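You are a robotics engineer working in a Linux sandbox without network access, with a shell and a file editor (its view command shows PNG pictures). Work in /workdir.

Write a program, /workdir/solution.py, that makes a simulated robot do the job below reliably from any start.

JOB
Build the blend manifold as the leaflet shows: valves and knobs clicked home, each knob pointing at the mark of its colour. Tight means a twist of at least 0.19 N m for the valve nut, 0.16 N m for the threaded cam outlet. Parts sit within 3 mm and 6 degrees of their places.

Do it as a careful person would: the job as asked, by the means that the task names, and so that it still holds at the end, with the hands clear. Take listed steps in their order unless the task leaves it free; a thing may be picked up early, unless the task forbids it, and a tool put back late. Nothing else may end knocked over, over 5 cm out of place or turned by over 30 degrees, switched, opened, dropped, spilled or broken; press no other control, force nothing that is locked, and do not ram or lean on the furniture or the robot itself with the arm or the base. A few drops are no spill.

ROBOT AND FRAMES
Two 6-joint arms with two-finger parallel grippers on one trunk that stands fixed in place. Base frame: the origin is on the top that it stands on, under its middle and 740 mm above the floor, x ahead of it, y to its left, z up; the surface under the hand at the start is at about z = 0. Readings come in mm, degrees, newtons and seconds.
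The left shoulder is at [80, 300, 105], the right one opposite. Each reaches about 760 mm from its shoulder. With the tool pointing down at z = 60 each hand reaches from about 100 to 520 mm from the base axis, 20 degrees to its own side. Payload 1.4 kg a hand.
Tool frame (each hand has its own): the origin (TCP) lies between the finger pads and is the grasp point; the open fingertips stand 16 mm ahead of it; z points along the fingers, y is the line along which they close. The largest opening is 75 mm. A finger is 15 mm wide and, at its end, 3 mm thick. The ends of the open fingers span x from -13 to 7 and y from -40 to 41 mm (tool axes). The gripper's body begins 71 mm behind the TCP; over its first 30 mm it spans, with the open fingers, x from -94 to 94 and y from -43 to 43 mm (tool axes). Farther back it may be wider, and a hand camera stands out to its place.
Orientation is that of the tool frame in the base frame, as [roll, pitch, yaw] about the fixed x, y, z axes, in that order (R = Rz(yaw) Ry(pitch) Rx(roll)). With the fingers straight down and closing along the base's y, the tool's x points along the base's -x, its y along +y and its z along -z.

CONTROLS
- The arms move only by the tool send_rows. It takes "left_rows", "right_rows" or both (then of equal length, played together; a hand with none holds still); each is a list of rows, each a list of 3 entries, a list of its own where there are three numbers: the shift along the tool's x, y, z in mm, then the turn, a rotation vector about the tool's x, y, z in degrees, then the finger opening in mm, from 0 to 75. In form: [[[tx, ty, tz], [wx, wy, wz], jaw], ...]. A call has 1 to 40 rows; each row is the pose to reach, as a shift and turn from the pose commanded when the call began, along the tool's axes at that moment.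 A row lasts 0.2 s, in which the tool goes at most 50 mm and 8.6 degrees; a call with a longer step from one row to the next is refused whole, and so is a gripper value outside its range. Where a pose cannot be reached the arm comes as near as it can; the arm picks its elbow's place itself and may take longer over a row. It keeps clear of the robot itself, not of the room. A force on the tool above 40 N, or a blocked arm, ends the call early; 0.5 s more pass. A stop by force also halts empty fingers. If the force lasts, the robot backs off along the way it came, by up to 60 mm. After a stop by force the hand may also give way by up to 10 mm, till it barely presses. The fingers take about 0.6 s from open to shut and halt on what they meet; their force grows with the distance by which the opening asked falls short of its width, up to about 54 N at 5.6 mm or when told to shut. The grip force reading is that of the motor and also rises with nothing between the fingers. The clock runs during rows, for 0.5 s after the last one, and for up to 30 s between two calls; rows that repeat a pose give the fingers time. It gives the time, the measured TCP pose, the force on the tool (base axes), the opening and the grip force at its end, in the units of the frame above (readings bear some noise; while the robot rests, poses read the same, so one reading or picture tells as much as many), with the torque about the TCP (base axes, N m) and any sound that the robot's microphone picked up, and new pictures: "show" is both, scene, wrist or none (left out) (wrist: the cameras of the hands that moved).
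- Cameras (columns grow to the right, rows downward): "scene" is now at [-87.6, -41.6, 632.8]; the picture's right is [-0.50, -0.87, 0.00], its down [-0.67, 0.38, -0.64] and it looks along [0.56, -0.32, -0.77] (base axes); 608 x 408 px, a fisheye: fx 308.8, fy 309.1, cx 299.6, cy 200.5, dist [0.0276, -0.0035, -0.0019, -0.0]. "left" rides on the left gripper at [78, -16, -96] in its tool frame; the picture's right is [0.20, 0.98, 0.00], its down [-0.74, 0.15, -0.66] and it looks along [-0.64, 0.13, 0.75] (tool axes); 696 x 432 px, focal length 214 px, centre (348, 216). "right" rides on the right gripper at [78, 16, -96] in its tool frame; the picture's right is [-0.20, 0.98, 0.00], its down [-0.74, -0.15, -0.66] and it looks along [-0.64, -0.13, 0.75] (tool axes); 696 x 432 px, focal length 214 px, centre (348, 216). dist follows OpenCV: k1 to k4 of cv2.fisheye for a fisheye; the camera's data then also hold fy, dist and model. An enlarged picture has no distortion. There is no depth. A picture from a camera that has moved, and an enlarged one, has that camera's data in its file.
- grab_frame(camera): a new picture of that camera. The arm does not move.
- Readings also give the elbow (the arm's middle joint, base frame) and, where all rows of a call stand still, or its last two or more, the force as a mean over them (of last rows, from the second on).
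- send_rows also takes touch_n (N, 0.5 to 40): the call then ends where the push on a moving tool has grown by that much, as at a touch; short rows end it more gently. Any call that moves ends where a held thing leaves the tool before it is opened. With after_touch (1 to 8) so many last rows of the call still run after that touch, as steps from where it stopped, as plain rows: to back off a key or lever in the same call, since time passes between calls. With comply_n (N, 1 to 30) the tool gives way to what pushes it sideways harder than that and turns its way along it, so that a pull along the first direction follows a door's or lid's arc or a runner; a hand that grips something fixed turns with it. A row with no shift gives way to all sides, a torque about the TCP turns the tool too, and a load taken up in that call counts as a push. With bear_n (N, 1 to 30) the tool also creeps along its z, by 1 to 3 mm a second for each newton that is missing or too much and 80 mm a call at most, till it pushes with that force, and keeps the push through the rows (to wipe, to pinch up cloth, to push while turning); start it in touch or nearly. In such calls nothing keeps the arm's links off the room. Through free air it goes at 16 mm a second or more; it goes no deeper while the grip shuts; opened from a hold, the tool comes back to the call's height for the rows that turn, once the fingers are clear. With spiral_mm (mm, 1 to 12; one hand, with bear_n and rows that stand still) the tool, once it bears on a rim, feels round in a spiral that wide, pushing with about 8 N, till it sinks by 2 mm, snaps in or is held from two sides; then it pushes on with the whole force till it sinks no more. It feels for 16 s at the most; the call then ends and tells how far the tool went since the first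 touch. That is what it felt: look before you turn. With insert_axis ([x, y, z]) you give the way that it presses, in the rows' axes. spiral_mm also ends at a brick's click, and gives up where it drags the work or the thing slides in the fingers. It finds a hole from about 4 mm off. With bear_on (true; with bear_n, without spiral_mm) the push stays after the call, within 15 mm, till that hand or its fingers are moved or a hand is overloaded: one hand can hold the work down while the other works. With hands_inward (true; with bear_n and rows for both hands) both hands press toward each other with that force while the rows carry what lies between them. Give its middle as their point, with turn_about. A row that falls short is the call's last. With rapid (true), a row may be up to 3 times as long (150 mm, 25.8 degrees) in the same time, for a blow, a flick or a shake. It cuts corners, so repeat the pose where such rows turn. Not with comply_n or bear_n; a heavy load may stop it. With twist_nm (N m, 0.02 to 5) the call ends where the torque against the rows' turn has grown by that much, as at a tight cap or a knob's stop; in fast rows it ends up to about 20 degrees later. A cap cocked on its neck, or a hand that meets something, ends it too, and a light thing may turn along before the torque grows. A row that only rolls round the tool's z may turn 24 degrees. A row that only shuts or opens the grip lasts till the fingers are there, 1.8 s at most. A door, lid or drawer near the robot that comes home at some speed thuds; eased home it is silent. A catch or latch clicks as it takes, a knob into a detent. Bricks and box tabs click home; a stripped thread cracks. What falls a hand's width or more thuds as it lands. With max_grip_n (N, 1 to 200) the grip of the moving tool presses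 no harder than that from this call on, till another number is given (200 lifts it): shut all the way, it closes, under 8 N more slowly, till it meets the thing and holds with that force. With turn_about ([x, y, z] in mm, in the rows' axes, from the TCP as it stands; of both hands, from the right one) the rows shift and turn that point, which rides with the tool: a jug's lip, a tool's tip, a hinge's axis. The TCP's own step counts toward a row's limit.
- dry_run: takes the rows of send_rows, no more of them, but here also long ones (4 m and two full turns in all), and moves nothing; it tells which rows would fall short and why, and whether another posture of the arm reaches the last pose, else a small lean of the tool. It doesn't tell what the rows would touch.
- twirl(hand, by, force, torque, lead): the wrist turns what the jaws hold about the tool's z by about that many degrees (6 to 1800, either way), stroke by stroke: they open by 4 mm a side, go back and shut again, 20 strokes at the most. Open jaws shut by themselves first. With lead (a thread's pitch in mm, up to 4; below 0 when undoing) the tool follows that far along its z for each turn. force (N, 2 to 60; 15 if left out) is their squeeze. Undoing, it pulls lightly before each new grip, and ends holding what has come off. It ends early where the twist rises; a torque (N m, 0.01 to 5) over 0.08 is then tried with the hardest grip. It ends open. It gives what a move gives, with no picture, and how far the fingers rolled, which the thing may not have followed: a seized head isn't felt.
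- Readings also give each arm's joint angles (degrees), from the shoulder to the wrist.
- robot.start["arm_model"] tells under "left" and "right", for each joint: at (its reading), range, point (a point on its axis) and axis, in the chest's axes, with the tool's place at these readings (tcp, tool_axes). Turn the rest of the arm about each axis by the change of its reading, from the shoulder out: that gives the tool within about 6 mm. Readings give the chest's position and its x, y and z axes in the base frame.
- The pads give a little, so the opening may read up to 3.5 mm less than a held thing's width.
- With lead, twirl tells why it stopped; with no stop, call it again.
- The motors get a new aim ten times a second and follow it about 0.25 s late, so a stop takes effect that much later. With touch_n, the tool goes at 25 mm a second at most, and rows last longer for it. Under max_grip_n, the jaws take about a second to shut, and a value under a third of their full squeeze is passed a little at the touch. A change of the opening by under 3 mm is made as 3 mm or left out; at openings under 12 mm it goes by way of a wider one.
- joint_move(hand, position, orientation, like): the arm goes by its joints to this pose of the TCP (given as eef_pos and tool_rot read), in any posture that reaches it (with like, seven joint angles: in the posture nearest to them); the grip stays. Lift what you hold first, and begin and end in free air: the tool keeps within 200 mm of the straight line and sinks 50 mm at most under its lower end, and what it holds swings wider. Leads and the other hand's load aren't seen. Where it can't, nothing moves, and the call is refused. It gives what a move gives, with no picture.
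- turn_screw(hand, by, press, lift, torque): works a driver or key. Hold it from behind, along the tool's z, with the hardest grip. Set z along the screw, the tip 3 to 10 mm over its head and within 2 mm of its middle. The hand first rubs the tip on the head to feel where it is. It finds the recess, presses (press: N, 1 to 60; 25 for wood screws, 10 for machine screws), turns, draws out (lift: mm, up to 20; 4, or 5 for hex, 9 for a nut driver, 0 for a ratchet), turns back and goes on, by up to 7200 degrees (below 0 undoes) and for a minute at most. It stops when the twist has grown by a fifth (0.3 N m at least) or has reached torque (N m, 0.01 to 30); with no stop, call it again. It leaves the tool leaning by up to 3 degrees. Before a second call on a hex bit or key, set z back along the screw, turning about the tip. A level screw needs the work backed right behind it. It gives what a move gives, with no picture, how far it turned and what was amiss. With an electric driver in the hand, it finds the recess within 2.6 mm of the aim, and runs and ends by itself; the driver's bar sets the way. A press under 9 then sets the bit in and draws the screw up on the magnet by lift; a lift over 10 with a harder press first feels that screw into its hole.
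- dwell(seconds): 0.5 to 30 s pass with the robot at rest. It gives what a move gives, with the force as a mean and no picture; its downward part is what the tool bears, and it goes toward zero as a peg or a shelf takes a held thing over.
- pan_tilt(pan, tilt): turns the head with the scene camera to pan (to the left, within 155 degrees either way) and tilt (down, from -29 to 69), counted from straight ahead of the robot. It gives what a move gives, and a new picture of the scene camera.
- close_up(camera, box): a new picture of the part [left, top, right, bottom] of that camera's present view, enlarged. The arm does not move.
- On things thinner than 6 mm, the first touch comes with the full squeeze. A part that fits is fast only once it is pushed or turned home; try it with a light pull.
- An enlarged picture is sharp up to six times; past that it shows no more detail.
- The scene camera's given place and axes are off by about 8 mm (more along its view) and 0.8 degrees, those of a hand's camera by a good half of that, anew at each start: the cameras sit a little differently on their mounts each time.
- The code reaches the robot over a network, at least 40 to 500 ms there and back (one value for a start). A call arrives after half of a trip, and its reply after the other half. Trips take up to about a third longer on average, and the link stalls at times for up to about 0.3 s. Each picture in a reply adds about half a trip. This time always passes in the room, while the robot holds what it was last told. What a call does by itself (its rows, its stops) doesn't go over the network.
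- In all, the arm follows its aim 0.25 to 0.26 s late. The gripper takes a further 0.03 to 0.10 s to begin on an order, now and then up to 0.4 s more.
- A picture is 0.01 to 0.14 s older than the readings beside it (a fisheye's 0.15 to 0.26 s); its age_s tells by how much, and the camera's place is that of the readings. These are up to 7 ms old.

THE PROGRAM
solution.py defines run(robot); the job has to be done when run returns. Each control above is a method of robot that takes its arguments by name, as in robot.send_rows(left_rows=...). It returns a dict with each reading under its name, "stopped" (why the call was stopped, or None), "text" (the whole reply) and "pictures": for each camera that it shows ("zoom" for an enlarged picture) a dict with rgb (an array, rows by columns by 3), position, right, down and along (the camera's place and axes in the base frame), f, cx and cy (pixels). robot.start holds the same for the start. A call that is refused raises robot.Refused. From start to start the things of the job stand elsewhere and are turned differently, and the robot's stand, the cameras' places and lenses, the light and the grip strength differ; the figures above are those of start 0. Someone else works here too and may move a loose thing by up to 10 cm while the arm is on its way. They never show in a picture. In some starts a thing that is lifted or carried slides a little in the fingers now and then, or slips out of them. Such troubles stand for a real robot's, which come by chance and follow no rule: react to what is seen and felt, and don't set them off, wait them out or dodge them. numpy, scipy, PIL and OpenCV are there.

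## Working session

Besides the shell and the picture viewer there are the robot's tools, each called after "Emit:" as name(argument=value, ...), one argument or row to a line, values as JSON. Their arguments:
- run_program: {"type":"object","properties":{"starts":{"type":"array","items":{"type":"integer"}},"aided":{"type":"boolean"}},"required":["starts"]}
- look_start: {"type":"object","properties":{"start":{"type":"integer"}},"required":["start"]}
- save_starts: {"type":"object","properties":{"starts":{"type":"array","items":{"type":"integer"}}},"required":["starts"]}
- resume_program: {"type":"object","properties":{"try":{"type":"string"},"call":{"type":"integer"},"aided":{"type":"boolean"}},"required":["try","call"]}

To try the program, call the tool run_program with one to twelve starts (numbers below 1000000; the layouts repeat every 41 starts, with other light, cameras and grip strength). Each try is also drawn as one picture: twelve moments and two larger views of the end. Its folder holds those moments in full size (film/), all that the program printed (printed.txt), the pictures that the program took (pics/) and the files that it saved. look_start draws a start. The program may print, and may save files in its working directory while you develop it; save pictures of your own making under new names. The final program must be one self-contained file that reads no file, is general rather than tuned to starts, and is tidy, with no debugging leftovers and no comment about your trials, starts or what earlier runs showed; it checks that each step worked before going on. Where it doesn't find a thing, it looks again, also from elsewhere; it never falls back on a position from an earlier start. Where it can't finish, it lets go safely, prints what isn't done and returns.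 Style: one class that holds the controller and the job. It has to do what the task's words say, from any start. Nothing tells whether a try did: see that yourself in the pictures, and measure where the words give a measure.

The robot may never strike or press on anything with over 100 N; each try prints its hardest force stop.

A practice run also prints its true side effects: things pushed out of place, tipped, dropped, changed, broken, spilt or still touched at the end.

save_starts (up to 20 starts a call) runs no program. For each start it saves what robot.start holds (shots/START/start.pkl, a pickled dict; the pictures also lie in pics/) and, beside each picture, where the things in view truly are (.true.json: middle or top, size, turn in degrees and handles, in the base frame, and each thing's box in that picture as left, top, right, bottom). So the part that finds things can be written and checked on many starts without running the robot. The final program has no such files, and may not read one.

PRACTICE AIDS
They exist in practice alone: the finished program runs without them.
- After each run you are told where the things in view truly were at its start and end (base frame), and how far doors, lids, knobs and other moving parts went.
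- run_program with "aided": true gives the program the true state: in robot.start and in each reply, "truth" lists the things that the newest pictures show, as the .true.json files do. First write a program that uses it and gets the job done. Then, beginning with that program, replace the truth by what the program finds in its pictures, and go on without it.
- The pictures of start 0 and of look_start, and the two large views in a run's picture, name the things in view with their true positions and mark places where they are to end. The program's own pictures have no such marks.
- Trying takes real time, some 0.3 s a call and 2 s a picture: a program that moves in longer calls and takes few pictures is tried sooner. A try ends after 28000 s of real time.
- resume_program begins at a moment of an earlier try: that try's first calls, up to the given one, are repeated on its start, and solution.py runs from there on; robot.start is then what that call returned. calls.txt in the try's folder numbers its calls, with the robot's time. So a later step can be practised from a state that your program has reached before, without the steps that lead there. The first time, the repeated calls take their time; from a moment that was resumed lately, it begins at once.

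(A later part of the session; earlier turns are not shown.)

View /workdir/m1.png

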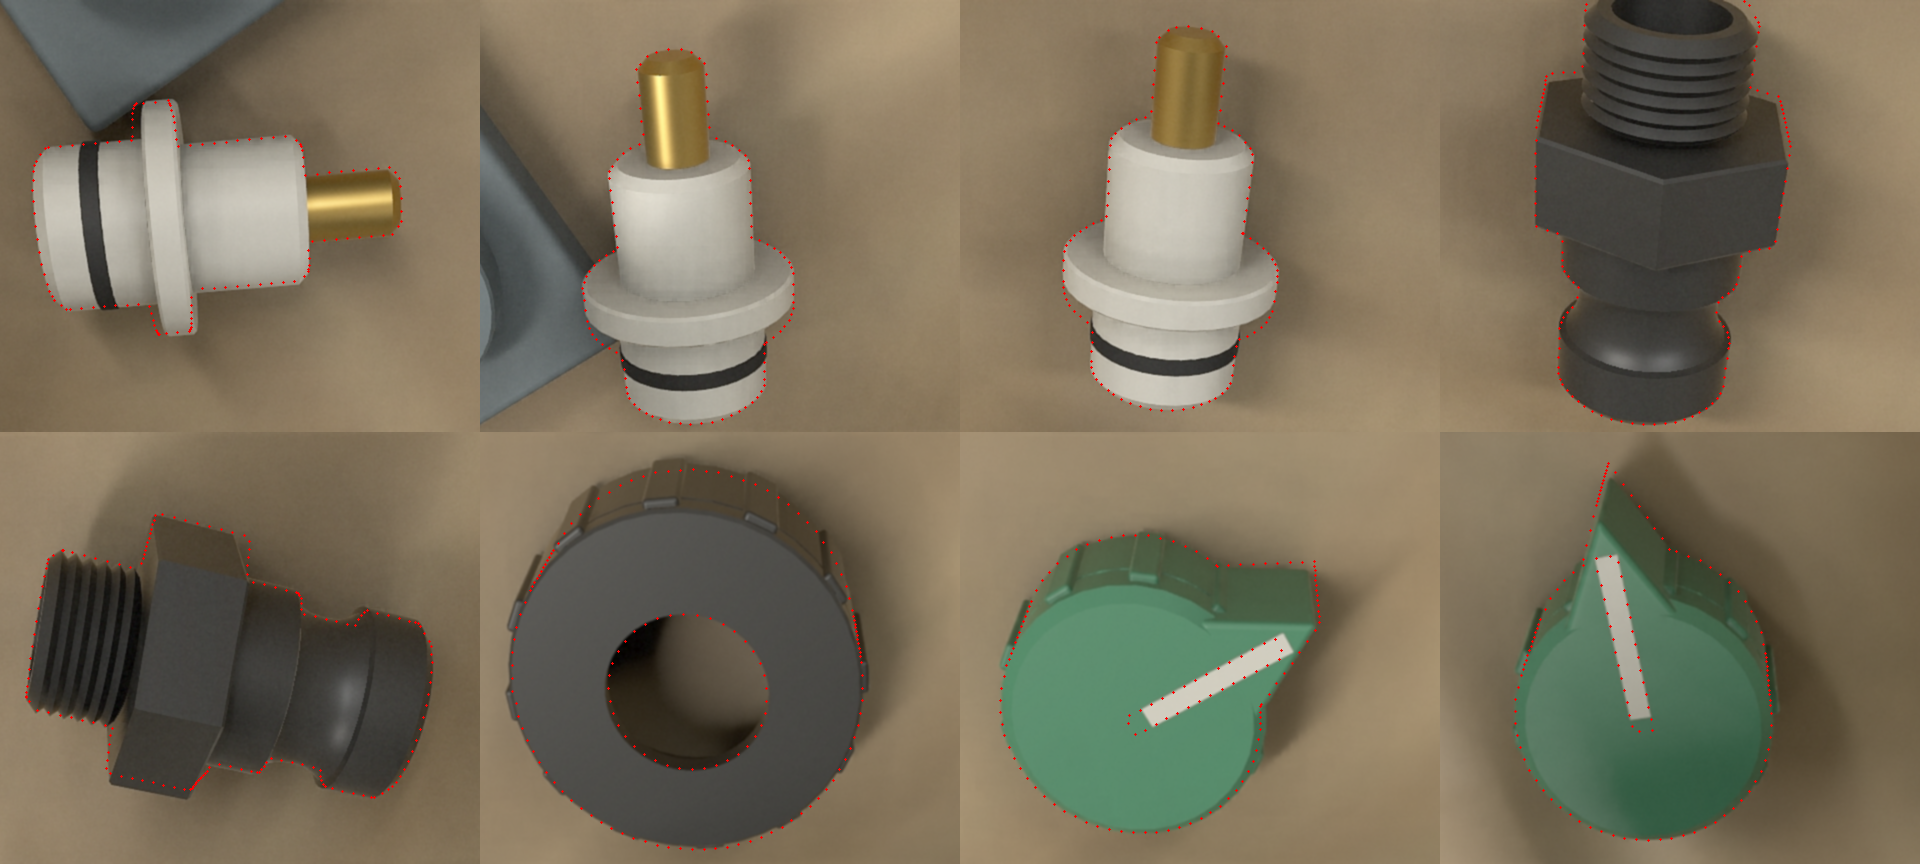

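```bash
cd /workdir && ls && cat p1.py
```

```text
D.npy
__pycache__
blend.py
build.sh
cal.pkl
cal2.pkl
dev.py
m1.png
m2.png
mont.py
p1.py
p2.py
parts.pkl
pics
runs
shots
solution.py
start0
t1.py
t10.py
t2.py
t3.py
t4.py
t5.py
t6.py
t7.py
t8.py
t9.py
vt.py
"""Builds the blend manifold: check balls, valves, nuts, knobs and the outlet.

Lengths are in mm, angles in degrees, poses are 4 x 4 matrices in the base frame.
"""
import heapq
from types import SimpleNamespace as Record

import cv2
import numpy as np
from scipy.optimize import least_squares
from scipy.spatial.transform import Rotation

# ---------------------------------------------------------------- geometry

UP = np.array([0.0, 0.0, 1.0])


def frame(place=(0, 0, 0), turn=(0, 0, 0)):
    """The pose with this origin and rotation vector."""
    pose = np.eye(4)
    pose[:3, :3] = cv2.Rodrigues(np.radians(np.array(turn, float)))[0]
    pose[:3, 3] = place
    return pose


def spun(angle):
    return frame(turn=(0, 0, angle))


def inverse(pose):
    result = np.eye(4)
    result[:3, :3] = pose[:3, :3].T
    result[:3, 3] = -pose[:3, 3] @ pose[:3, :3]
    return result


def offset(pose):
    """Origin and rotation vector of a pose, as six numbers."""
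    return np.r_[pose[:3, 3], np.degrees(Rotation.from_matrix(pose[:3, :3]).as_rotvec())]


def carried(pose, points):
    return np.asarray(points, float) @ pose[:3, :3].T + pose[:3, 3]


def shifted(pose, shift):
    result = pose.copy()
    result[..., :3, 3] += shift
    return result


def nudged(pose, step):
    """The pose after a shift and a turn about its own origin, both along the base axes."""
    result = frame(turn=step[3:]) @ pose
    result[:3, 3] = pose[:3, 3] + step[:3]
    return result


def lying(place, heading, tilt=90):
    """Pose of a part whose axis leans by tilt toward heading."""
    return frame(place, (0, 0, heading)) @ frame(turn=(0, tilt, 0))


def tilt_of(pose):
    return np.degrees(np.arccos(np.clip(pose[2, 2], -1, 1)))


def heading_of(vector):
    return np.degrees(np.arctan2(vector[1], vector[0]))


def wrapped(angle):
    return (angle + 180) % 360 - 180


def distance(a, b):
    return float(np.linalg.norm(np.asarray(a) - b))


# ---------------------------------------------------------------- the arms

HANDS = ("left", "right")
SIDE = {"left": -1, "right": 1}
SHOULDER = {"left": np.array([60.0, 300.0, 105.0]), "right": np.array([60.0, -300.0, 105.0])}
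JOINT_RANGE = np.array([[-148, 173], [-88, 118], [2, 175], [-88, 88], [2, 178], [-118, 118]], float)
LINKS = np.array([[0, 0, 0], [20, 0, 0], [0, 0, 264], [-60, 0, 245], [0, 0, 73.9], [0, 0, 0], [44.1, 0, 166.3]])
LINK_MASS = (1.3, 1.0, 0.45, 0.4, 0.55)
SAG = np.array([0, 0.08, 0.1, 0.4, -0.3, 0])


def link_frames(hand, joints):
    """Poses of the six links and of the tool at these joint angles."""
    side = SIDE[hand]
    turns = ((0, 0, side * joints[0]), (0, joints[1], 0), (0, joints[2], 0), (0, joints[3], 0),
             (side * (joints[4] - 90), 0, 0), (0, 0, side * joints[5]), (0, 0, 0))
    pose, frames = frame(SHOULDER[hand]), []
    for link, turn in zip(LINKS, turns):
        pose = pose @ frame(link, turn)
        frames.append(pose)
    return frames


def tool_pose(hand, joints):
    return link_frames(hand, joints)[-1]


def joints_for(hand, poses):
    """Joint angles for one tool pose or a stack of them; NaN where the arm is too short."""
    side, axes = SIDE[hand], poses[..., :3, :3]
    wrist = poses[..., :3, 3] - axes @ LINKS[6] - SHOULDER[hand]
    swing = np.arctan2(wrist[..., 1], wrist[..., 0])
    cos, sin = np.cos(swing)[..., None], np.sin(swing)[..., None]
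    ahead = cos * axes[..., 0, :] + sin * axes[..., 1, :]
    across = cos * axes[..., 1, :] - sin * axes[..., 0, :]
    pitch = np.arctan2(ahead[..., 2], axes[..., 2, 2]) % (2 * np.pi)
    x = np.hypot(wrist[..., 0], wrist[..., 1]) - LINKS[1, 0] - LINKS[4, 2] * np.sin(pitch)
    z = wrist[..., 2] - LINKS[4, 2] * np.cos(pitch)
    upper, fore = LINKS[2, 2], np.linalg.norm(LINKS[3])
    with np.errstate(invalid="ignore"):
        bend = np.arccos((x * x + z * z - upper ** 2 - fore ** 2) / (2 * upper * fore))
    shoulder = np.arctan2(x, z) - np.arctan2(fore * np.sin(bend), upper + fore * np.cos(bend))
    elbow = bend + np.arctan2(-LINKS[3, 0], LINKS[3, 2])
    return np.degrees(np.stack([side * swing, shoulder, elbow, pitch - shoulder - elbow,
                                np.pi / 2 - side * np.arcsin(np.clip(across[..., 2], -1, 1)),
                                side * np.arctan2(across[..., 0], across[..., 1])], -1))


def joint_room(joints):
    """Degrees left to the nearest joint stop; a nearly straight elbow counts as one."""
    room = np.minimum(joints - JOINT_RANGE[:, 0], JOINT_RANGE[:, 1] - joints).min(-1)
    return np.nan_to_num(np.minimum(room, (joints[..., 2] - 22) / 2), nan=-99)


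def weight_torque(hand, joints):
    """Torque of the arm's own weight about each joint, in N m."""
    frames = link_frames(hand, joints)
    origins = np.array([pose[:3, 3] for pose in frames])
    centres = np.array([(origins[1] + origins[2]) / 2, (origins[2] + origins[3]) / 2, (origins[3] + origins[4]) / 2,
                        origins[4] + 20 * frames[5][:3, 2], origins[5] + 75 * frames[5][:3, 2]])
    torque = np.zeros(6)
    for joint in range(1, 5):
        axis = frames[joint][:3, 1] if joint < 4 else SIDE[hand] * frames[joint][:3, 0]
        lever = np.array(LINK_MASS[joint - 1:]) @ (centres[joint - 1:] - origins[joint])
        torque[joint] = 9.81e-3 * (lever[0] * axis[1] - lever[1] * axis[0])
    return torque


# ---------------------------------------------------------------- shapes

def circle(radius, z, centre=(0, 0), count=32):
    angle = np.arange(count) * 2 * np.pi / count
    return np.c_[centre[0] + radius * np.cos(angle), centre[1] + radius * np.sin(angle), np.full(count, float(z))]


def piece(colour, points, is_round=False):
    """A convex solid: the hull of its points, bounded by a box or by a cylinder along z."""
    points = np.array(points, float)
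    low, high = points.min(0), points.max(0)
    return Record(colour=colour, points=points, is_round=is_round, centre=(low + high) / 2, half=(high - low) / 2)


def lathe(colour, *profile, centre=(0, 0)):
    """A convex solid of revolution from (radius, z) pairs."""
    return piece(colour, np.vstack([circle(radius, z, centre) for radius, z in profile]), True)


def block(colour, xs, ys, zs):
    return piece(colour, [(x, y, z) for x in xs for y in ys for z in zs])


def prism(colour, outline, zs):
    return piece(colour, [(x, y, z) for x, y in outline for z in zs])


def shape(solids, prints=(), **sizes):
    """Solids, and prints: flat patches (colour, corners) that face along the shape's z."""
    return Record(solids=list(solids), prints=[Record(colour=c, points=np.array(p, float)) for c, p in prints],
                  points=np.vstack([solid.points for solid in solids]), **sizes)


def knob_shape(colour):
    return shape([lathe(colour, (15.3, -9.5), (15.3, 8.5), (14.3, 9.5)),
                  prism(colour, [(25, 0), (11, 7), (11, -7)], (-9.5, 9.5))],
                 [("white", [(0, -1.2, 9.7), (20, -1.2, 9.7), (20, 1.2, 9.7), (0, 1.2, 9.7)])])


COLOURS = ("blue", "yellow", "green")
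BALL_ANGLES = np.radians(np.arange(-84, 85, 12))
PARTS = {
    "ball": shape([lathe("white", *zip(8 * np.cos(BALL_ANGLES), 8 * np.sin(BALL_ANGLES)))]),
    "valve": shape([lathe("white", (8.7, -22.5), (9.9, -21.3), (9.9, -9.5)),
                    lathe("white", (14, -9.5), (14, -5.5)),
                    lathe("white", (8.7, -5.5), (8.7, 9.5), (7.7, 10.5)),
                    lathe("brass", (4, 10.5), (4, 21.5), (3, 22.5))]),
    "nut": shape([lathe("black", (20.4, -9), (20.4, 8.3), (19.8, 9))], [("any", circle(9.2, 9))]),
    "outlet": shape([lathe("black", (8.8, -25), (10, -23.5), (10, -13)),
                     piece("black", np.vstack([circle(17, z, count=6) for z in (-13, -1)]), True),
                     lathe("black", (11.8, -1), (11.8, 7)),
                     lathe("black", (9.5, 7), (9.5, 17)),
                     lathe("black", (11.8, 17), (11.8, 23.5), (10.5, 25))]),
    **{colour: knob_shape(colour) for colour in COLOURS},
}

# The manifold's frame lies on the table; x points away from the marks, y toward the blue bore.
BLOCK_TOP, BOSS_TOP = 50.0, 65.0
BORES = (112.5, 37.5, -37.5)
OUTLET_HOLE = -110.2
MANIFOLD = shape(
    [block("grey", (-45.1, 45.1), (-142.9, 152.3), (4, BLOCK_TOP)), block("plate", (-56, 56), (-168, 178), (0, 5))]
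    + [lathe("grey", (15.5, BLOCK_TOP), (15.5, BOSS_TOP), centre=(0, y)) for y in BORES]
    + [block("black", (45, 78), (y - 7, y + 7), (18, 34)) for y in BORES],
    [("grey", [(x, y, BLOCK_TOP) for x, y in ((-45.1, -142.9), (45.1, -142.9), (45.1, 152.3), (-45.1, 152.3))])]
    + [(colour, [(-24.5, y, BLOCK_TOP), (-42.9, y + 15.4, BLOCK_TOP), (-42.9, y - 15.4, BLOCK_TOP)])
       for colour, y in zip(COLOURS, BORES)]
    + [("hole", circle(10.37, BOSS_TOP - 1.2, (0, y))) for y in BORES]
    + [("hole", circle(10.26, BLOCK_TOP, (0, OUTLET_HOLE)))])
BOARD = shape([block("board", (-52, 52), (-78, 78), (0, 9))]
              + [lathe("board", (radius, 9), (radius, top), centre=(x, y))
                 for x, radius, top in ((26, 15, 17), (-24, 10, 14)) for y in (-52, 0, 52)])
```

```bash
cd /workdir && cat p2.py && cat dev.py && cat vt.py && cat t10.py && cat build.sh
```

```text
# ---------------------------------------------------------------- pictures

def log_colours(rgb):
    """Brightness, warmth and greenness of each pixel, on a log scale."""
    red, green, blue = cv2.split(np.log(rgb + 4))
    return np.dstack([(red + green + blue) / 3, red - blue, green - (red + blue) / 2])


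def wood_colour(rgb):
    """The table's colour in a picture; all other colours are judged against it."""
    pixels = log_colours(cv2.blur(rgb.astype(np.float32), (3, 3)))[::3, ::3].reshape(-1, 3)
    light, warm, green = pixels.T
    pixels = pixels[(warm > 0.28) & (warm < 0.9) & (green > 0) & (green < 0.16) & (light > 3.8)]
    if len(pixels) < 800:
        return None
    return np.median(pixels[pixels[:, 1] > np.percentile(pixels[:, 1], 85) - 0.12], 0)


def above(value, level, width):
    return np.clip(0.5 + (value - level) / width, 0, 1)


def colour_maps(rgb, wood):
    """How much each pixel looks like each material, from 0 to 1."""
    light, warm, green = cv2.split(log_colours(rgb) - wood.astype(np.float32))
    is_wood = ((abs(warm) < 0.1) & (abs(green) < 0.06)).astype(np.float32)
    height, width = light.shape
    total, weight = (cv2.resize(cv2.GaussianBlur(cv2.resize(m, (width // 8, height // 8), interpolation=cv2.INTER_AREA),
                                                 (0, 0), 6), (width, height)) for m in (light * is_wood, is_wood))
    light = light - total / (weight + 0.08)
    lit = above(light, -1.5, 0.4)
    plain = above(-abs(green + 0.04), -0.14, 0.1)
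    black = above(-light - 1.5 * warm, 0.85, 0.4) * above(-light, 0.2, 0.2)
    return {
        "wood": above(-abs(warm), -0.17, 0.12) * plain * above(light, -0.9, 0.3),
        "white": above(-abs(warm + 0.36), -0.17, 0.12) * plain * above(light - 1.5 * np.maximum(-0.4 - warm, 0), -0.15, 0.3),
        "black": np.maximum(black * above(warm, -0.5, 0.12) * plain, above(-light, 1.15, 0.3)),
        "hole": above(-light, 1.0, 0.8),
        "grey": above(-warm, 0.3, 0.4) * above(light, -0.95, 0.4) * above(-light, -0.15, 0.4) * above(warm, -0.9, 0.2),
        "board": above(-abs(warm + 0.7), -0.13, 0.08) * above(-abs(green), -0.1, 0.06) * lit,
        "brass": above(warm + 2 * green, 0.35, 0.4) * above(warm, 0.1, 0.2) * lit,
        "blue": above(-warm, 0.9, 0.4) * above(-green, -0.15, 0.1) * lit,
        "yellow": above(warm + 2 * green, 0.9, 0.8) * above(green, 0.12, 0.1) * lit,
        "green": above(green, 0.17, 0.25) * above(-warm, 0.1, 0.2) * lit,
    }


def make_view(picture, camera, wood):
    """A picture with its camera's pose, its colour maps and an empty mask of hidden pixels."""
    rgb = cv2.GaussianBlur(picture["rgb"].astype(np.float32), (0, 0), 0.8)
    return Record(rgb=rgb, maps=colour_maps(rgb, wood), camera=camera, f=picture["f"],
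                  middle=np.array([picture["cx"], picture["cy"]]) - 0.5, hidden=np.zeros(rgb.shape[:2], np.uint8))


def given_camera(picture):
    pose = frame(picture["position"])
    pose[:3, :3] = Rotation.from_matrix(np.c_[picture["right"], picture["down"], picture["along"]]).as_matrix()
    return pose


def pixels_of(view, points):
    """Where points given in the camera's frame show in the picture."""
    return view.middle + view.f * points[..., :2] / np.maximum(points[..., 2:], 4)


def project(view, points):
    return pixels_of(view, carried(inverse(view.camera), points))


def on_plane(view, pixels, height):
    """The points at this height that show at these pixels."""
    flat = (np.asarray(pixels, float) - view.middle) / view.f
    rays = np.concatenate([flat, np.ones(flat.shape[:-1] + (1,))], -1) @ view.camera[:3, :3].T
    eye = view.camera[:3, 3]
    return eye + rays * ((height - eye[2]) / np.minimum(rays[..., 2:], -1e-3))


def visible(view, pixels, hidden):
    height, width = hidden.shape
    inside = (pixels > 2).all(-1) & (pixels < (width - 3, height - 3)).all(-1)
    index = np.clip(pixels, 0, (width - 1, height - 1)).astype(int)
    return inside & (hidden[index[..., 1], index[..., 0]] == 0)


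def fill_hull(image, pixels, value):
    corners = cv2.convexHull((np.clip(pixels, -2e4, 2e4) * 16).astype(np.int32))
    cv2.fillConvexPoly(image, corners, value, cv2.LINE_8, 4)


def cover(view, mask, solids, pose, margin):
    """Marks the pixels of these solids, grown by a margin in mm."""
    into_camera = inverse(view.camera) @ pose
    for solid in solids:
        points = carried(into_camera, solid.points)
        if points[:, 2].min() < 5:
            ahead, behind = points[points[:, 2] >= 5], points[points[:, 2] < 5]
            share = (ahead[:, None, 2:] - 5) / (ahead[:, None, 2:] - behind[None, :, 2:])
            points = np.vstack([ahead, (ahead[:, None] + share * (behind[None] - ahead[:, None])).reshape(-1, 3)])
        if len(points):
            fill_hull(mask, pixels_of(view, (points[:, None] + circle(margin, 0, count=6)).reshape(-1, 3)), 1)


def outline(view, model, pose, with_solids=True):
    """Points on the model's visible edges: place, outward direction in the picture, and colour."""
    into_camera = inverse(view.camera) @ pose
    eye = inverse(into_camera)[:3, 3]
    solids = model.solids if with_solids else []
    prints = [patch for patch in model.prints if steepness(eye, patch) > (0.7 if patch.colour == "hole" else 0.2)]
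    found, hulls = [], []
    for item in solids + prints:
        pixels = pixels_of(view, carried(into_camera, item.points))
        order = cv2.convexHull(pixels.astype(np.float32), returnPoints=False)[:, 0]
        order = np.r_[order, order[0]]
        steps = np.diff(pixels[order], axis=0)
        normals = np.c_[steps[:, 1], -steps[:, 0]] / (np.linalg.norm(steps, axis=1, keepdims=True) + 1e-9)
        run = np.r_[0, np.cumsum(np.linalg.norm(np.diff(item.points[order], axis=0), axis=1))]
        stations = (np.arange(count := int(np.clip(run[-1] / 1.5, 30, 120))) + 0.5) * run[-1] / count
        points = np.stack([np.interp(stations, run, item.points[order, axis]) for axis in range(3)], 1)
        found.append((points, normals[np.searchsorted(run, stations) - 1], item.colour))
        hulls.append((normals, (normals * pixels[order[:-1]]).sum(1)))
    edges = []
    for number, (points, normals, colour) in enumerate(found):
        keep = np.ones(len(points), bool)
        if number < len(solids):
            beyond = pixels_of(view, carried(into_camera, points)) + 1.5 * normals
            for other, (sides, levels) in enumerate(hulls[:len(solids)]):
                if other != number:
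                    keep &= (beyond @ sides.T - levels).max(1) > 0
        edges.append((points[keep], normals[keep], np.full(keep.sum(), colour, "U8")))
    if not edges:
        return np.zeros((0, 3)), np.zeros((0, 2)), np.zeros(0, "U8")
    return tuple(np.concatenate(column) for column in zip(*edges))


def steepness(eye, patch):
    sight = eye - patch.points.mean(0)
    return sight[2] / np.linalg.norm(sight)


def find_edges(view, hidden, pixels, normals, colours, reach, sharp):
    """How far along each normal the picture's edge lies, and whether there is one."""
    steps = np.arange(-reach - 2, reach + 2.01, 0.5)
    grid = (pixels[:, None] + steps[:, None] * normals[:, None]).astype(np.float32)
    match = np.zeros(grid.shape[:2], np.float32)
    for colour in set(colours) - {"any"}:
        rows = colours == colour
        match[rows] = cv2.remap(view.maps[colour], grid[rows], None, cv2.INTER_LINEAR)
    strength = match[:, :-6] - match[:, 6:]
    if sharp:
        rgb = cv2.remap(view.rgb, grid, None, cv2.INTER_CUBIC)
        contrast = np.linalg.norm(rgb[:, :-6] - rgb[:, 6:], axis=2) / (0.45 * np.linalg.norm(rgb, axis=2).mean(1, keepdims=True) + 10)
        plausible = (colours == "any") | (match[:, :len(steps) // 2].max(1) > 0.35)
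        strength = contrast * plausible[:, None]
    steps = steps[3:-3]
    best = np.clip(np.argmax(strength * np.exp(-0.4 * (steps / reach) ** 2), 1), 1, len(steps) - 2)
    before, peak, after = (strength[np.arange(len(best)), best + k] for k in (-1, 0, 1))
    shift = steps[best] + 0.25 * np.clip((before - after) / np.minimum(before - 2 * peak + after, -1e-6), -2, 2)
    seen = visible(view, pixels, hidden)
    return shift, seen & (peak > 0.22) & visible(view, pixels + shift[:, None] * normals, hidden), seen


def fit_edges(views, model, pose, spread, reaches=(3, 1.5, 0.8, 0.5, 0.5), with_solids=True, pivot=None):
    """Fits a model's pose to edges in the views, given as (view, hidden mask) pairs.

    The spread is the doubt about the first pose, as shifts and turns about the pivot along the base axes.
    The result's support is the share of the visible outline that lies on edges.
    """
    pivot = pose[:3, 3] if pivot is None else pivot
    prior, total = np.diag(1 / np.array(spread, float) ** 2), np.zeros(6)
    information, hits, looked = np.zeros((6, 6)), 0, 0
    for reach in reaches:
        rows, gaps, widths, looked = [], [], [], 0
        for view, hidden in views:
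            points, normals, colours = outline(view, model, pose, with_solids)
            world = carried(pose, points)
            local = carried(inverse(view.camera), world)
            ahead = (local[:, 2] > 15) & visible(view, pixels_of(view, local), hidden)
            if ahead.sum() < 5:
                continue
            world, local, normals, colours = world[ahead], local[ahead], normals[ahead], colours[ahead]
            scale = view.f / local[:, 2]
            window = max(2.0, round(reach * np.median(scale)))
            shift, good, seen = find_edges(view, hidden, pixels_of(view, local), normals, colours, window, reach < 1)
            across = np.c_[normals, -(normals * local[:, :2]).sum(1) / local[:, 2]] @ view.camera[:3, :3].T
            rows.append(np.c_[across, np.radians(np.cross(world - pivot - total[:3], across))][good])
            gaps.append((shift / scale)[good])
            widths.append((np.maximum(reach / 3, 0.45 / scale))[good])
            looked += seen.sum()
        if sum(map(len, gaps)) < 12:
            return Record(pose=pose, support=0.0, hits=0, information=np.zeros((6, 6)))
        rows, gaps, widths = np.vstack(rows), np.concatenate(gaps), np.concatenate(widths)
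        step = np.zeros(6)
        for _ in range(5):
            weights = 0.25 / widths ** 2 / (1 + ((gaps - rows @ step) / widths) ** 2) ** 1.5
            information = rows.T @ (rows * weights[:, None])
            step = np.linalg.solve(information + prior, rows.T @ (gaps * weights) - prior @ total)
        about = frame(pivot + total[:3])
        pose = nudged(about, step) @ inverse(about) @ pose
        total += step
        hits = int((abs(gaps - rows @ step) < np.maximum(2 * widths, 0.55)).sum())
    return Record(pose=pose, support=hits / looked, hits=hits, information=information)
import numpy as np, pickle, json, cv2
from scipy.spatial.transform import Rotation as Rot
def rpy2R(r): return Rot.from_euler('xyz',r,degrees=True).as_matrix()
def R2rpy(R): return Rot.from_matrix(R).as_euler('xyz',degrees=True)
def rv(v): return Rot.from_rotvec(np.radians(v)).as_matrix()
def logR(R): return np.degrees(Rot.from_matrix(R).as_rotvec())
DOWN=np.diag([-1.,1,-1])
def down(yaw,tilt=0,side=0):
    # yaw: heading of -x tool ; tilt>0 : fingers point outward (toward heading)
    return rv([0,0,yaw])@DOWN@rv([0,-tilt,0])@rv([side,0,0])
def camR(p): return np.array([p['right'],p['down'],p['along']],float).T
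def project(p,X):
    X=np.atleast_2d(X); c=(X-np.array(p['position']))@camR(p)
    if p.get('model')=='fisheye':
        r=np.hypot(c[:,0],c[:,1]); th=np.arctan2(r,c[:,2]); k=p['dist']
        td=th*(1+k[0]*th**2+k[1]*th**4+k[2]*th**6+k[3]*th**8)
        return np.c_[p['cx']+p['f']*td*c[:,0]/r,p['cy']+p['fy']*td*c[:,1]/r]
    return np.c_[p['cx']+p['f']*c[:,0]/c[:,2],p['cy']+p['f']*c[:,1]/c[:,2]]
def back(p,uv,z):
    uv=np.atleast_2d(uv).astype(float); d=np.c_[(uv[:,0]-p['cx'])/p['f'],(uv[:,1]-p['cy'])/p['f'],np.ones(len(uv))]@camR(p).T
    o=np.array(p['position']); return o+d*((z-o[2])/d[:,2])[:,None]
def loadpic(base):
    p=json.load(open(base+'.json')); p['rgb']=cv2.imread(base+'.png')[:,:,::-1].copy(); return p
class Dev:
    def __init__(s,robot):
        s.r=robot; s.last=dict(robot.start); s.cmd={}; s.jaw={h:75 for h in('left','right')}; s.log=[]; s.wide={}
    def upd(s,r):
        s.last.update(r); return r
    def pose(s,h): return np.array(s.last[h+'_eef_pos']),rpy2R(s.last[h+'_tool_rot'])
    def show(s,h,tag=''):
        r=s.last; print(tag,r['time_s'],r[h+'_eef_pos'],r[h+'_tool_rot'],'F',r[h+'_contact_force'],'T',r[h+'_torque'],'w',r[h+'_width'],r[h+'_gripper_force'],'q',r[h+'_joint angles'],r['stopped'],s.extra())
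    def extra(s):
        known=('time_s','left_','right_','chest','head pan','left joints','right joints')
        return [l for l in s.last['text'].split('\n') if not l.startswith(known)]
    def jm(s,h,p,R,**k):
        s.upd(s.r.joint_move(hand=h,position=[float(v) for v in p],orientation=[float(v) for v in R2rpy(R)],**k)); s.cmd[h]=(np.array(p,float),R)
    def go(s,h,p=None,R=None,jaw=None,step=30,hold=1,**k):
        if h not in s.cmd: s.cmd[h]=s.pose(h)
        p0,R0=s.cmd[h]; p=p0 if p is None else np.array(p,float); R=R0 if R is None else R
        if jaw is not None: s.jaw[h]=jaw
        d=R0.T@(p-p0); w=logR(R0.T@R)
        n=int(min(38,max(1,np.ceil(np.linalg.norm(d)/step),np.ceil(np.linalg.norm(w)/7))))
        rows=[[list(map(float,d*t)),list(map(float,w*t)),s.jaw[h]] for t in list(np.arange(1,n+1)/n)+[1]*hold]
        r=s.upd(s.r.send_rows(**{h+'_rows':rows},**k)); s.cmd[h]=(p,R)
        if r['stopped']: s.cmd[h]=s.pose(h)
        return r
    def rec(s,p,cam,tag):
        e=dict(p); e['cam']=cam; e['tag']=tag; e['read']={k:v for k,v in s.last.items() if k not in('pictures','text')}; s.log.append(e); return p
    def grab(s,cam,tag=''):
        p=s.r.grab_frame(camera=cam)['pictures'][cam]; s.wide[cam]=p; return s.rec(p,cam,tag)
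    def zoom(s,cam,box,tag=''):
        return s.rec(s.r.close_up(camera=cam,box=[int(round(b)) for b in box])['pictures']['zoom'],cam,tag)
    def zoomat(s,cam,X,w=116,tag=''):
        u,v=project(s.wide[cam],X)[0]; H,W=s.wide[cam]['rgb'].shape[:2]; h=w*432/696 if cam!='scene' else w
        u=np.clip(u,w/2,W-w/2); v=np.clip(v,h/2,H-h/2)
        return s.zoom(cam,[u-w/2,v-h/2,u+w/2,v+h/2],tag)
    def save(s): pickle.dump(s.log,open('log.pkl','wb'))

class Kin:
    LIM=np.array([[-148,173],[-88,118],[2,175],[-88,88],[2,178],[-118,118]],float)
    def __init__(s,h):
        s.sg=1 if h=='right' else -1; s.base=np.array([60.,-300*s.sg,105.])
    def frames(s,q):
        q=np.array(q,float); out=[]
        R=rv([0,0,s.sg*q[0]]); p=s.base.copy(); out.append((p,s.sg*R[:,2]))
        p=p+R@[20,0,0]; out.append((p,R[:,1])); R=R@rv([0,q[1],0])
        p=p+R@[0,0,264]; out.append((p,R[:,1])); R=R@rv([0,q[2],0])
        p=p+R@[-60,0,245]; out.append((p,R[:,1])); R=R@rv([0,q[3],0])
        p=p+R@[0,0,73.9]; out.append((p,s.sg*R[:,0])); R=R@rv([s.sg*(q[4]-90),0,0])
        out.append((p,s.sg*R[:,2])); R=R@rv([0,0,s.sg*q[5]])
        return out,p+R@[44.1,0,166.3],R
    def fk(s,q): return s.frames(q)[1:]
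    def ik(s,p,R):
        W=np.array(p)-R@[44.1,0,166.3]-s.base
        a=np.arctan2(W[1],W[0]); r=np.hypot(W[0],W[1])
        M=rv([0,0,-np.degrees(a)])@R
        b,c,e=Rot.from_matrix(M).as_euler('YXZ'); b=b%(2*np.pi)
        x=r-20-73.9*np.sin(b); z=W[2]-73.9*np.cos(b); L2=np.hypot(60,245)
        cs=(x*x+z*z-264**2-L2**2)/(2*264*L2)
        if abs(cs)>1: return None
        g=np.arccos(cs); q2=np.arctan2(x,z)-np.arctan2(L2*np.sin(g),264+L2*np.cos(g)); q3=g+np.arctan2(60,245)
        return np.degrees([s.sg*a,q2,q3,b-q2-q3,np.pi/2+s.sg*c,s.sg*e])
    def margin(s,p,R):
        q=s.ik(p,R)
        return -99 if q is None else float(np.min(np.minimum(q-s.LIM[:,0],s.LIM[:,1]-q)))
def q6(r,h): q=r[h+'_joint angles']; return np.array(q[:2]+q[3:])
from blend import *
import pickle, json, glob
from dev import loadpic
np.set_printoptions(precision=2,suppress=True,linewidth=170)
def draw(view,items,solids=True,gamma=.7,scale=1):
    im=(np.clip((view.rgb/255.)**gamma,0,1)*255).astype(np.uint8)[:,:,::-1].copy()
    im[view.hidden>0]=(im[view.hidden>0]*.6+np.array([60,0,60])).astype(np.uint8)
    if scale!=1: im=cv2.resize(im,None,fx=scale,fy=scale,interpolation=cv2.INTER_CUBIC)
    for model,pose,col in items:
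        P,N,C=outline(view,model,pose,solids and model is not MANIFOLD)
        for u in project(view,carried(pose,P)): cv2.circle(im,tuple(int(np.clip(v,-9999,9999)) for v in (u+.5)*scale),1,col,-1)
    return im
def tile(ims,out='m1.png',cols=3,width=None):
    h=max(i.shape[0] for i in ims); w=max(i.shape[1] for i in ims); rows=-(-len(ims)//cols); M=np.zeros((h*rows,w*cols,3),np.uint8)
    for k,i in enumerate(ims): M[k//cols*h:k//cols*h+i.shape[0],k%cols*w:k%cols*w+i.shape[1]]=i
    if width: M=cv2.resize(M,None,fx=width/M.shape[1],fy=width/M.shape[1],interpolation=cv2.INTER_AREA)
    cv2.imwrite(out,M)
from vt import *
ims=[]; data=[]
for run,n,kind,P,hd,tl in (('005',4,'valve',[304,201,14],130,90),('005',10,'valve',[304,201,14],130,90),('005',16,'valve',[411,132,14],-174,90),('005',22,'outlet',[391,203,14],97,96),('005',28,'outlet',[391,203,14],97,96),('006',4,'nut',[242,-505,9],0,0),('006',10,'green',[340,-527,9.5],165,0),('006',16,'green',[340,-527,9.5],165,0)):
    p=loadpic(f'runs/{run}_start0/pics/{n:03d}_zoom'); w=wood_colour(loadpic(glob.glob(f'runs/{run}_start0/pics/{n-1:03d}_*.png')[0][:-4])['rgb'])
    v=make_view(p,given_camera(p),w); m=PARTS[kind]; col=m.solids[0].colour; mask=v.maps[col]+(v.maps['brass'] if kind=='valve' else 0)>.5
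    ys,xs=np.nonzero(mask); c=on_plane(v,[np.median(xs),np.median(ys)],P[2]); best=None
    for h in range(0,360,20):
      for sp in ((0,30) if kind=='outlet' else (0,)):
        f=fit_edges([(v,v.hidden)],m,lying(c,h,tl)@spun(sp),[10,10,10,10,10,30],(8,8,6,4,3,2,1.5,.8,.5,.5))
        if best is None or f.hits>best.hits: best=f
    print(kind,best.support,best.hits,best.pose[:3,3],tilt_of(best.pose),heading_of(best.pose[:3,2 if tl else 0])); ims.append(draw(v,[(m,best.pose,(0,0,255))])[:,80:560]); data.append((kind,v,best.pose))
tile(ims,cols=4); pickle.dump(data,open('parts.pkl','wb'))
cd /workdir; cat p[0-9].py > blend.py
```

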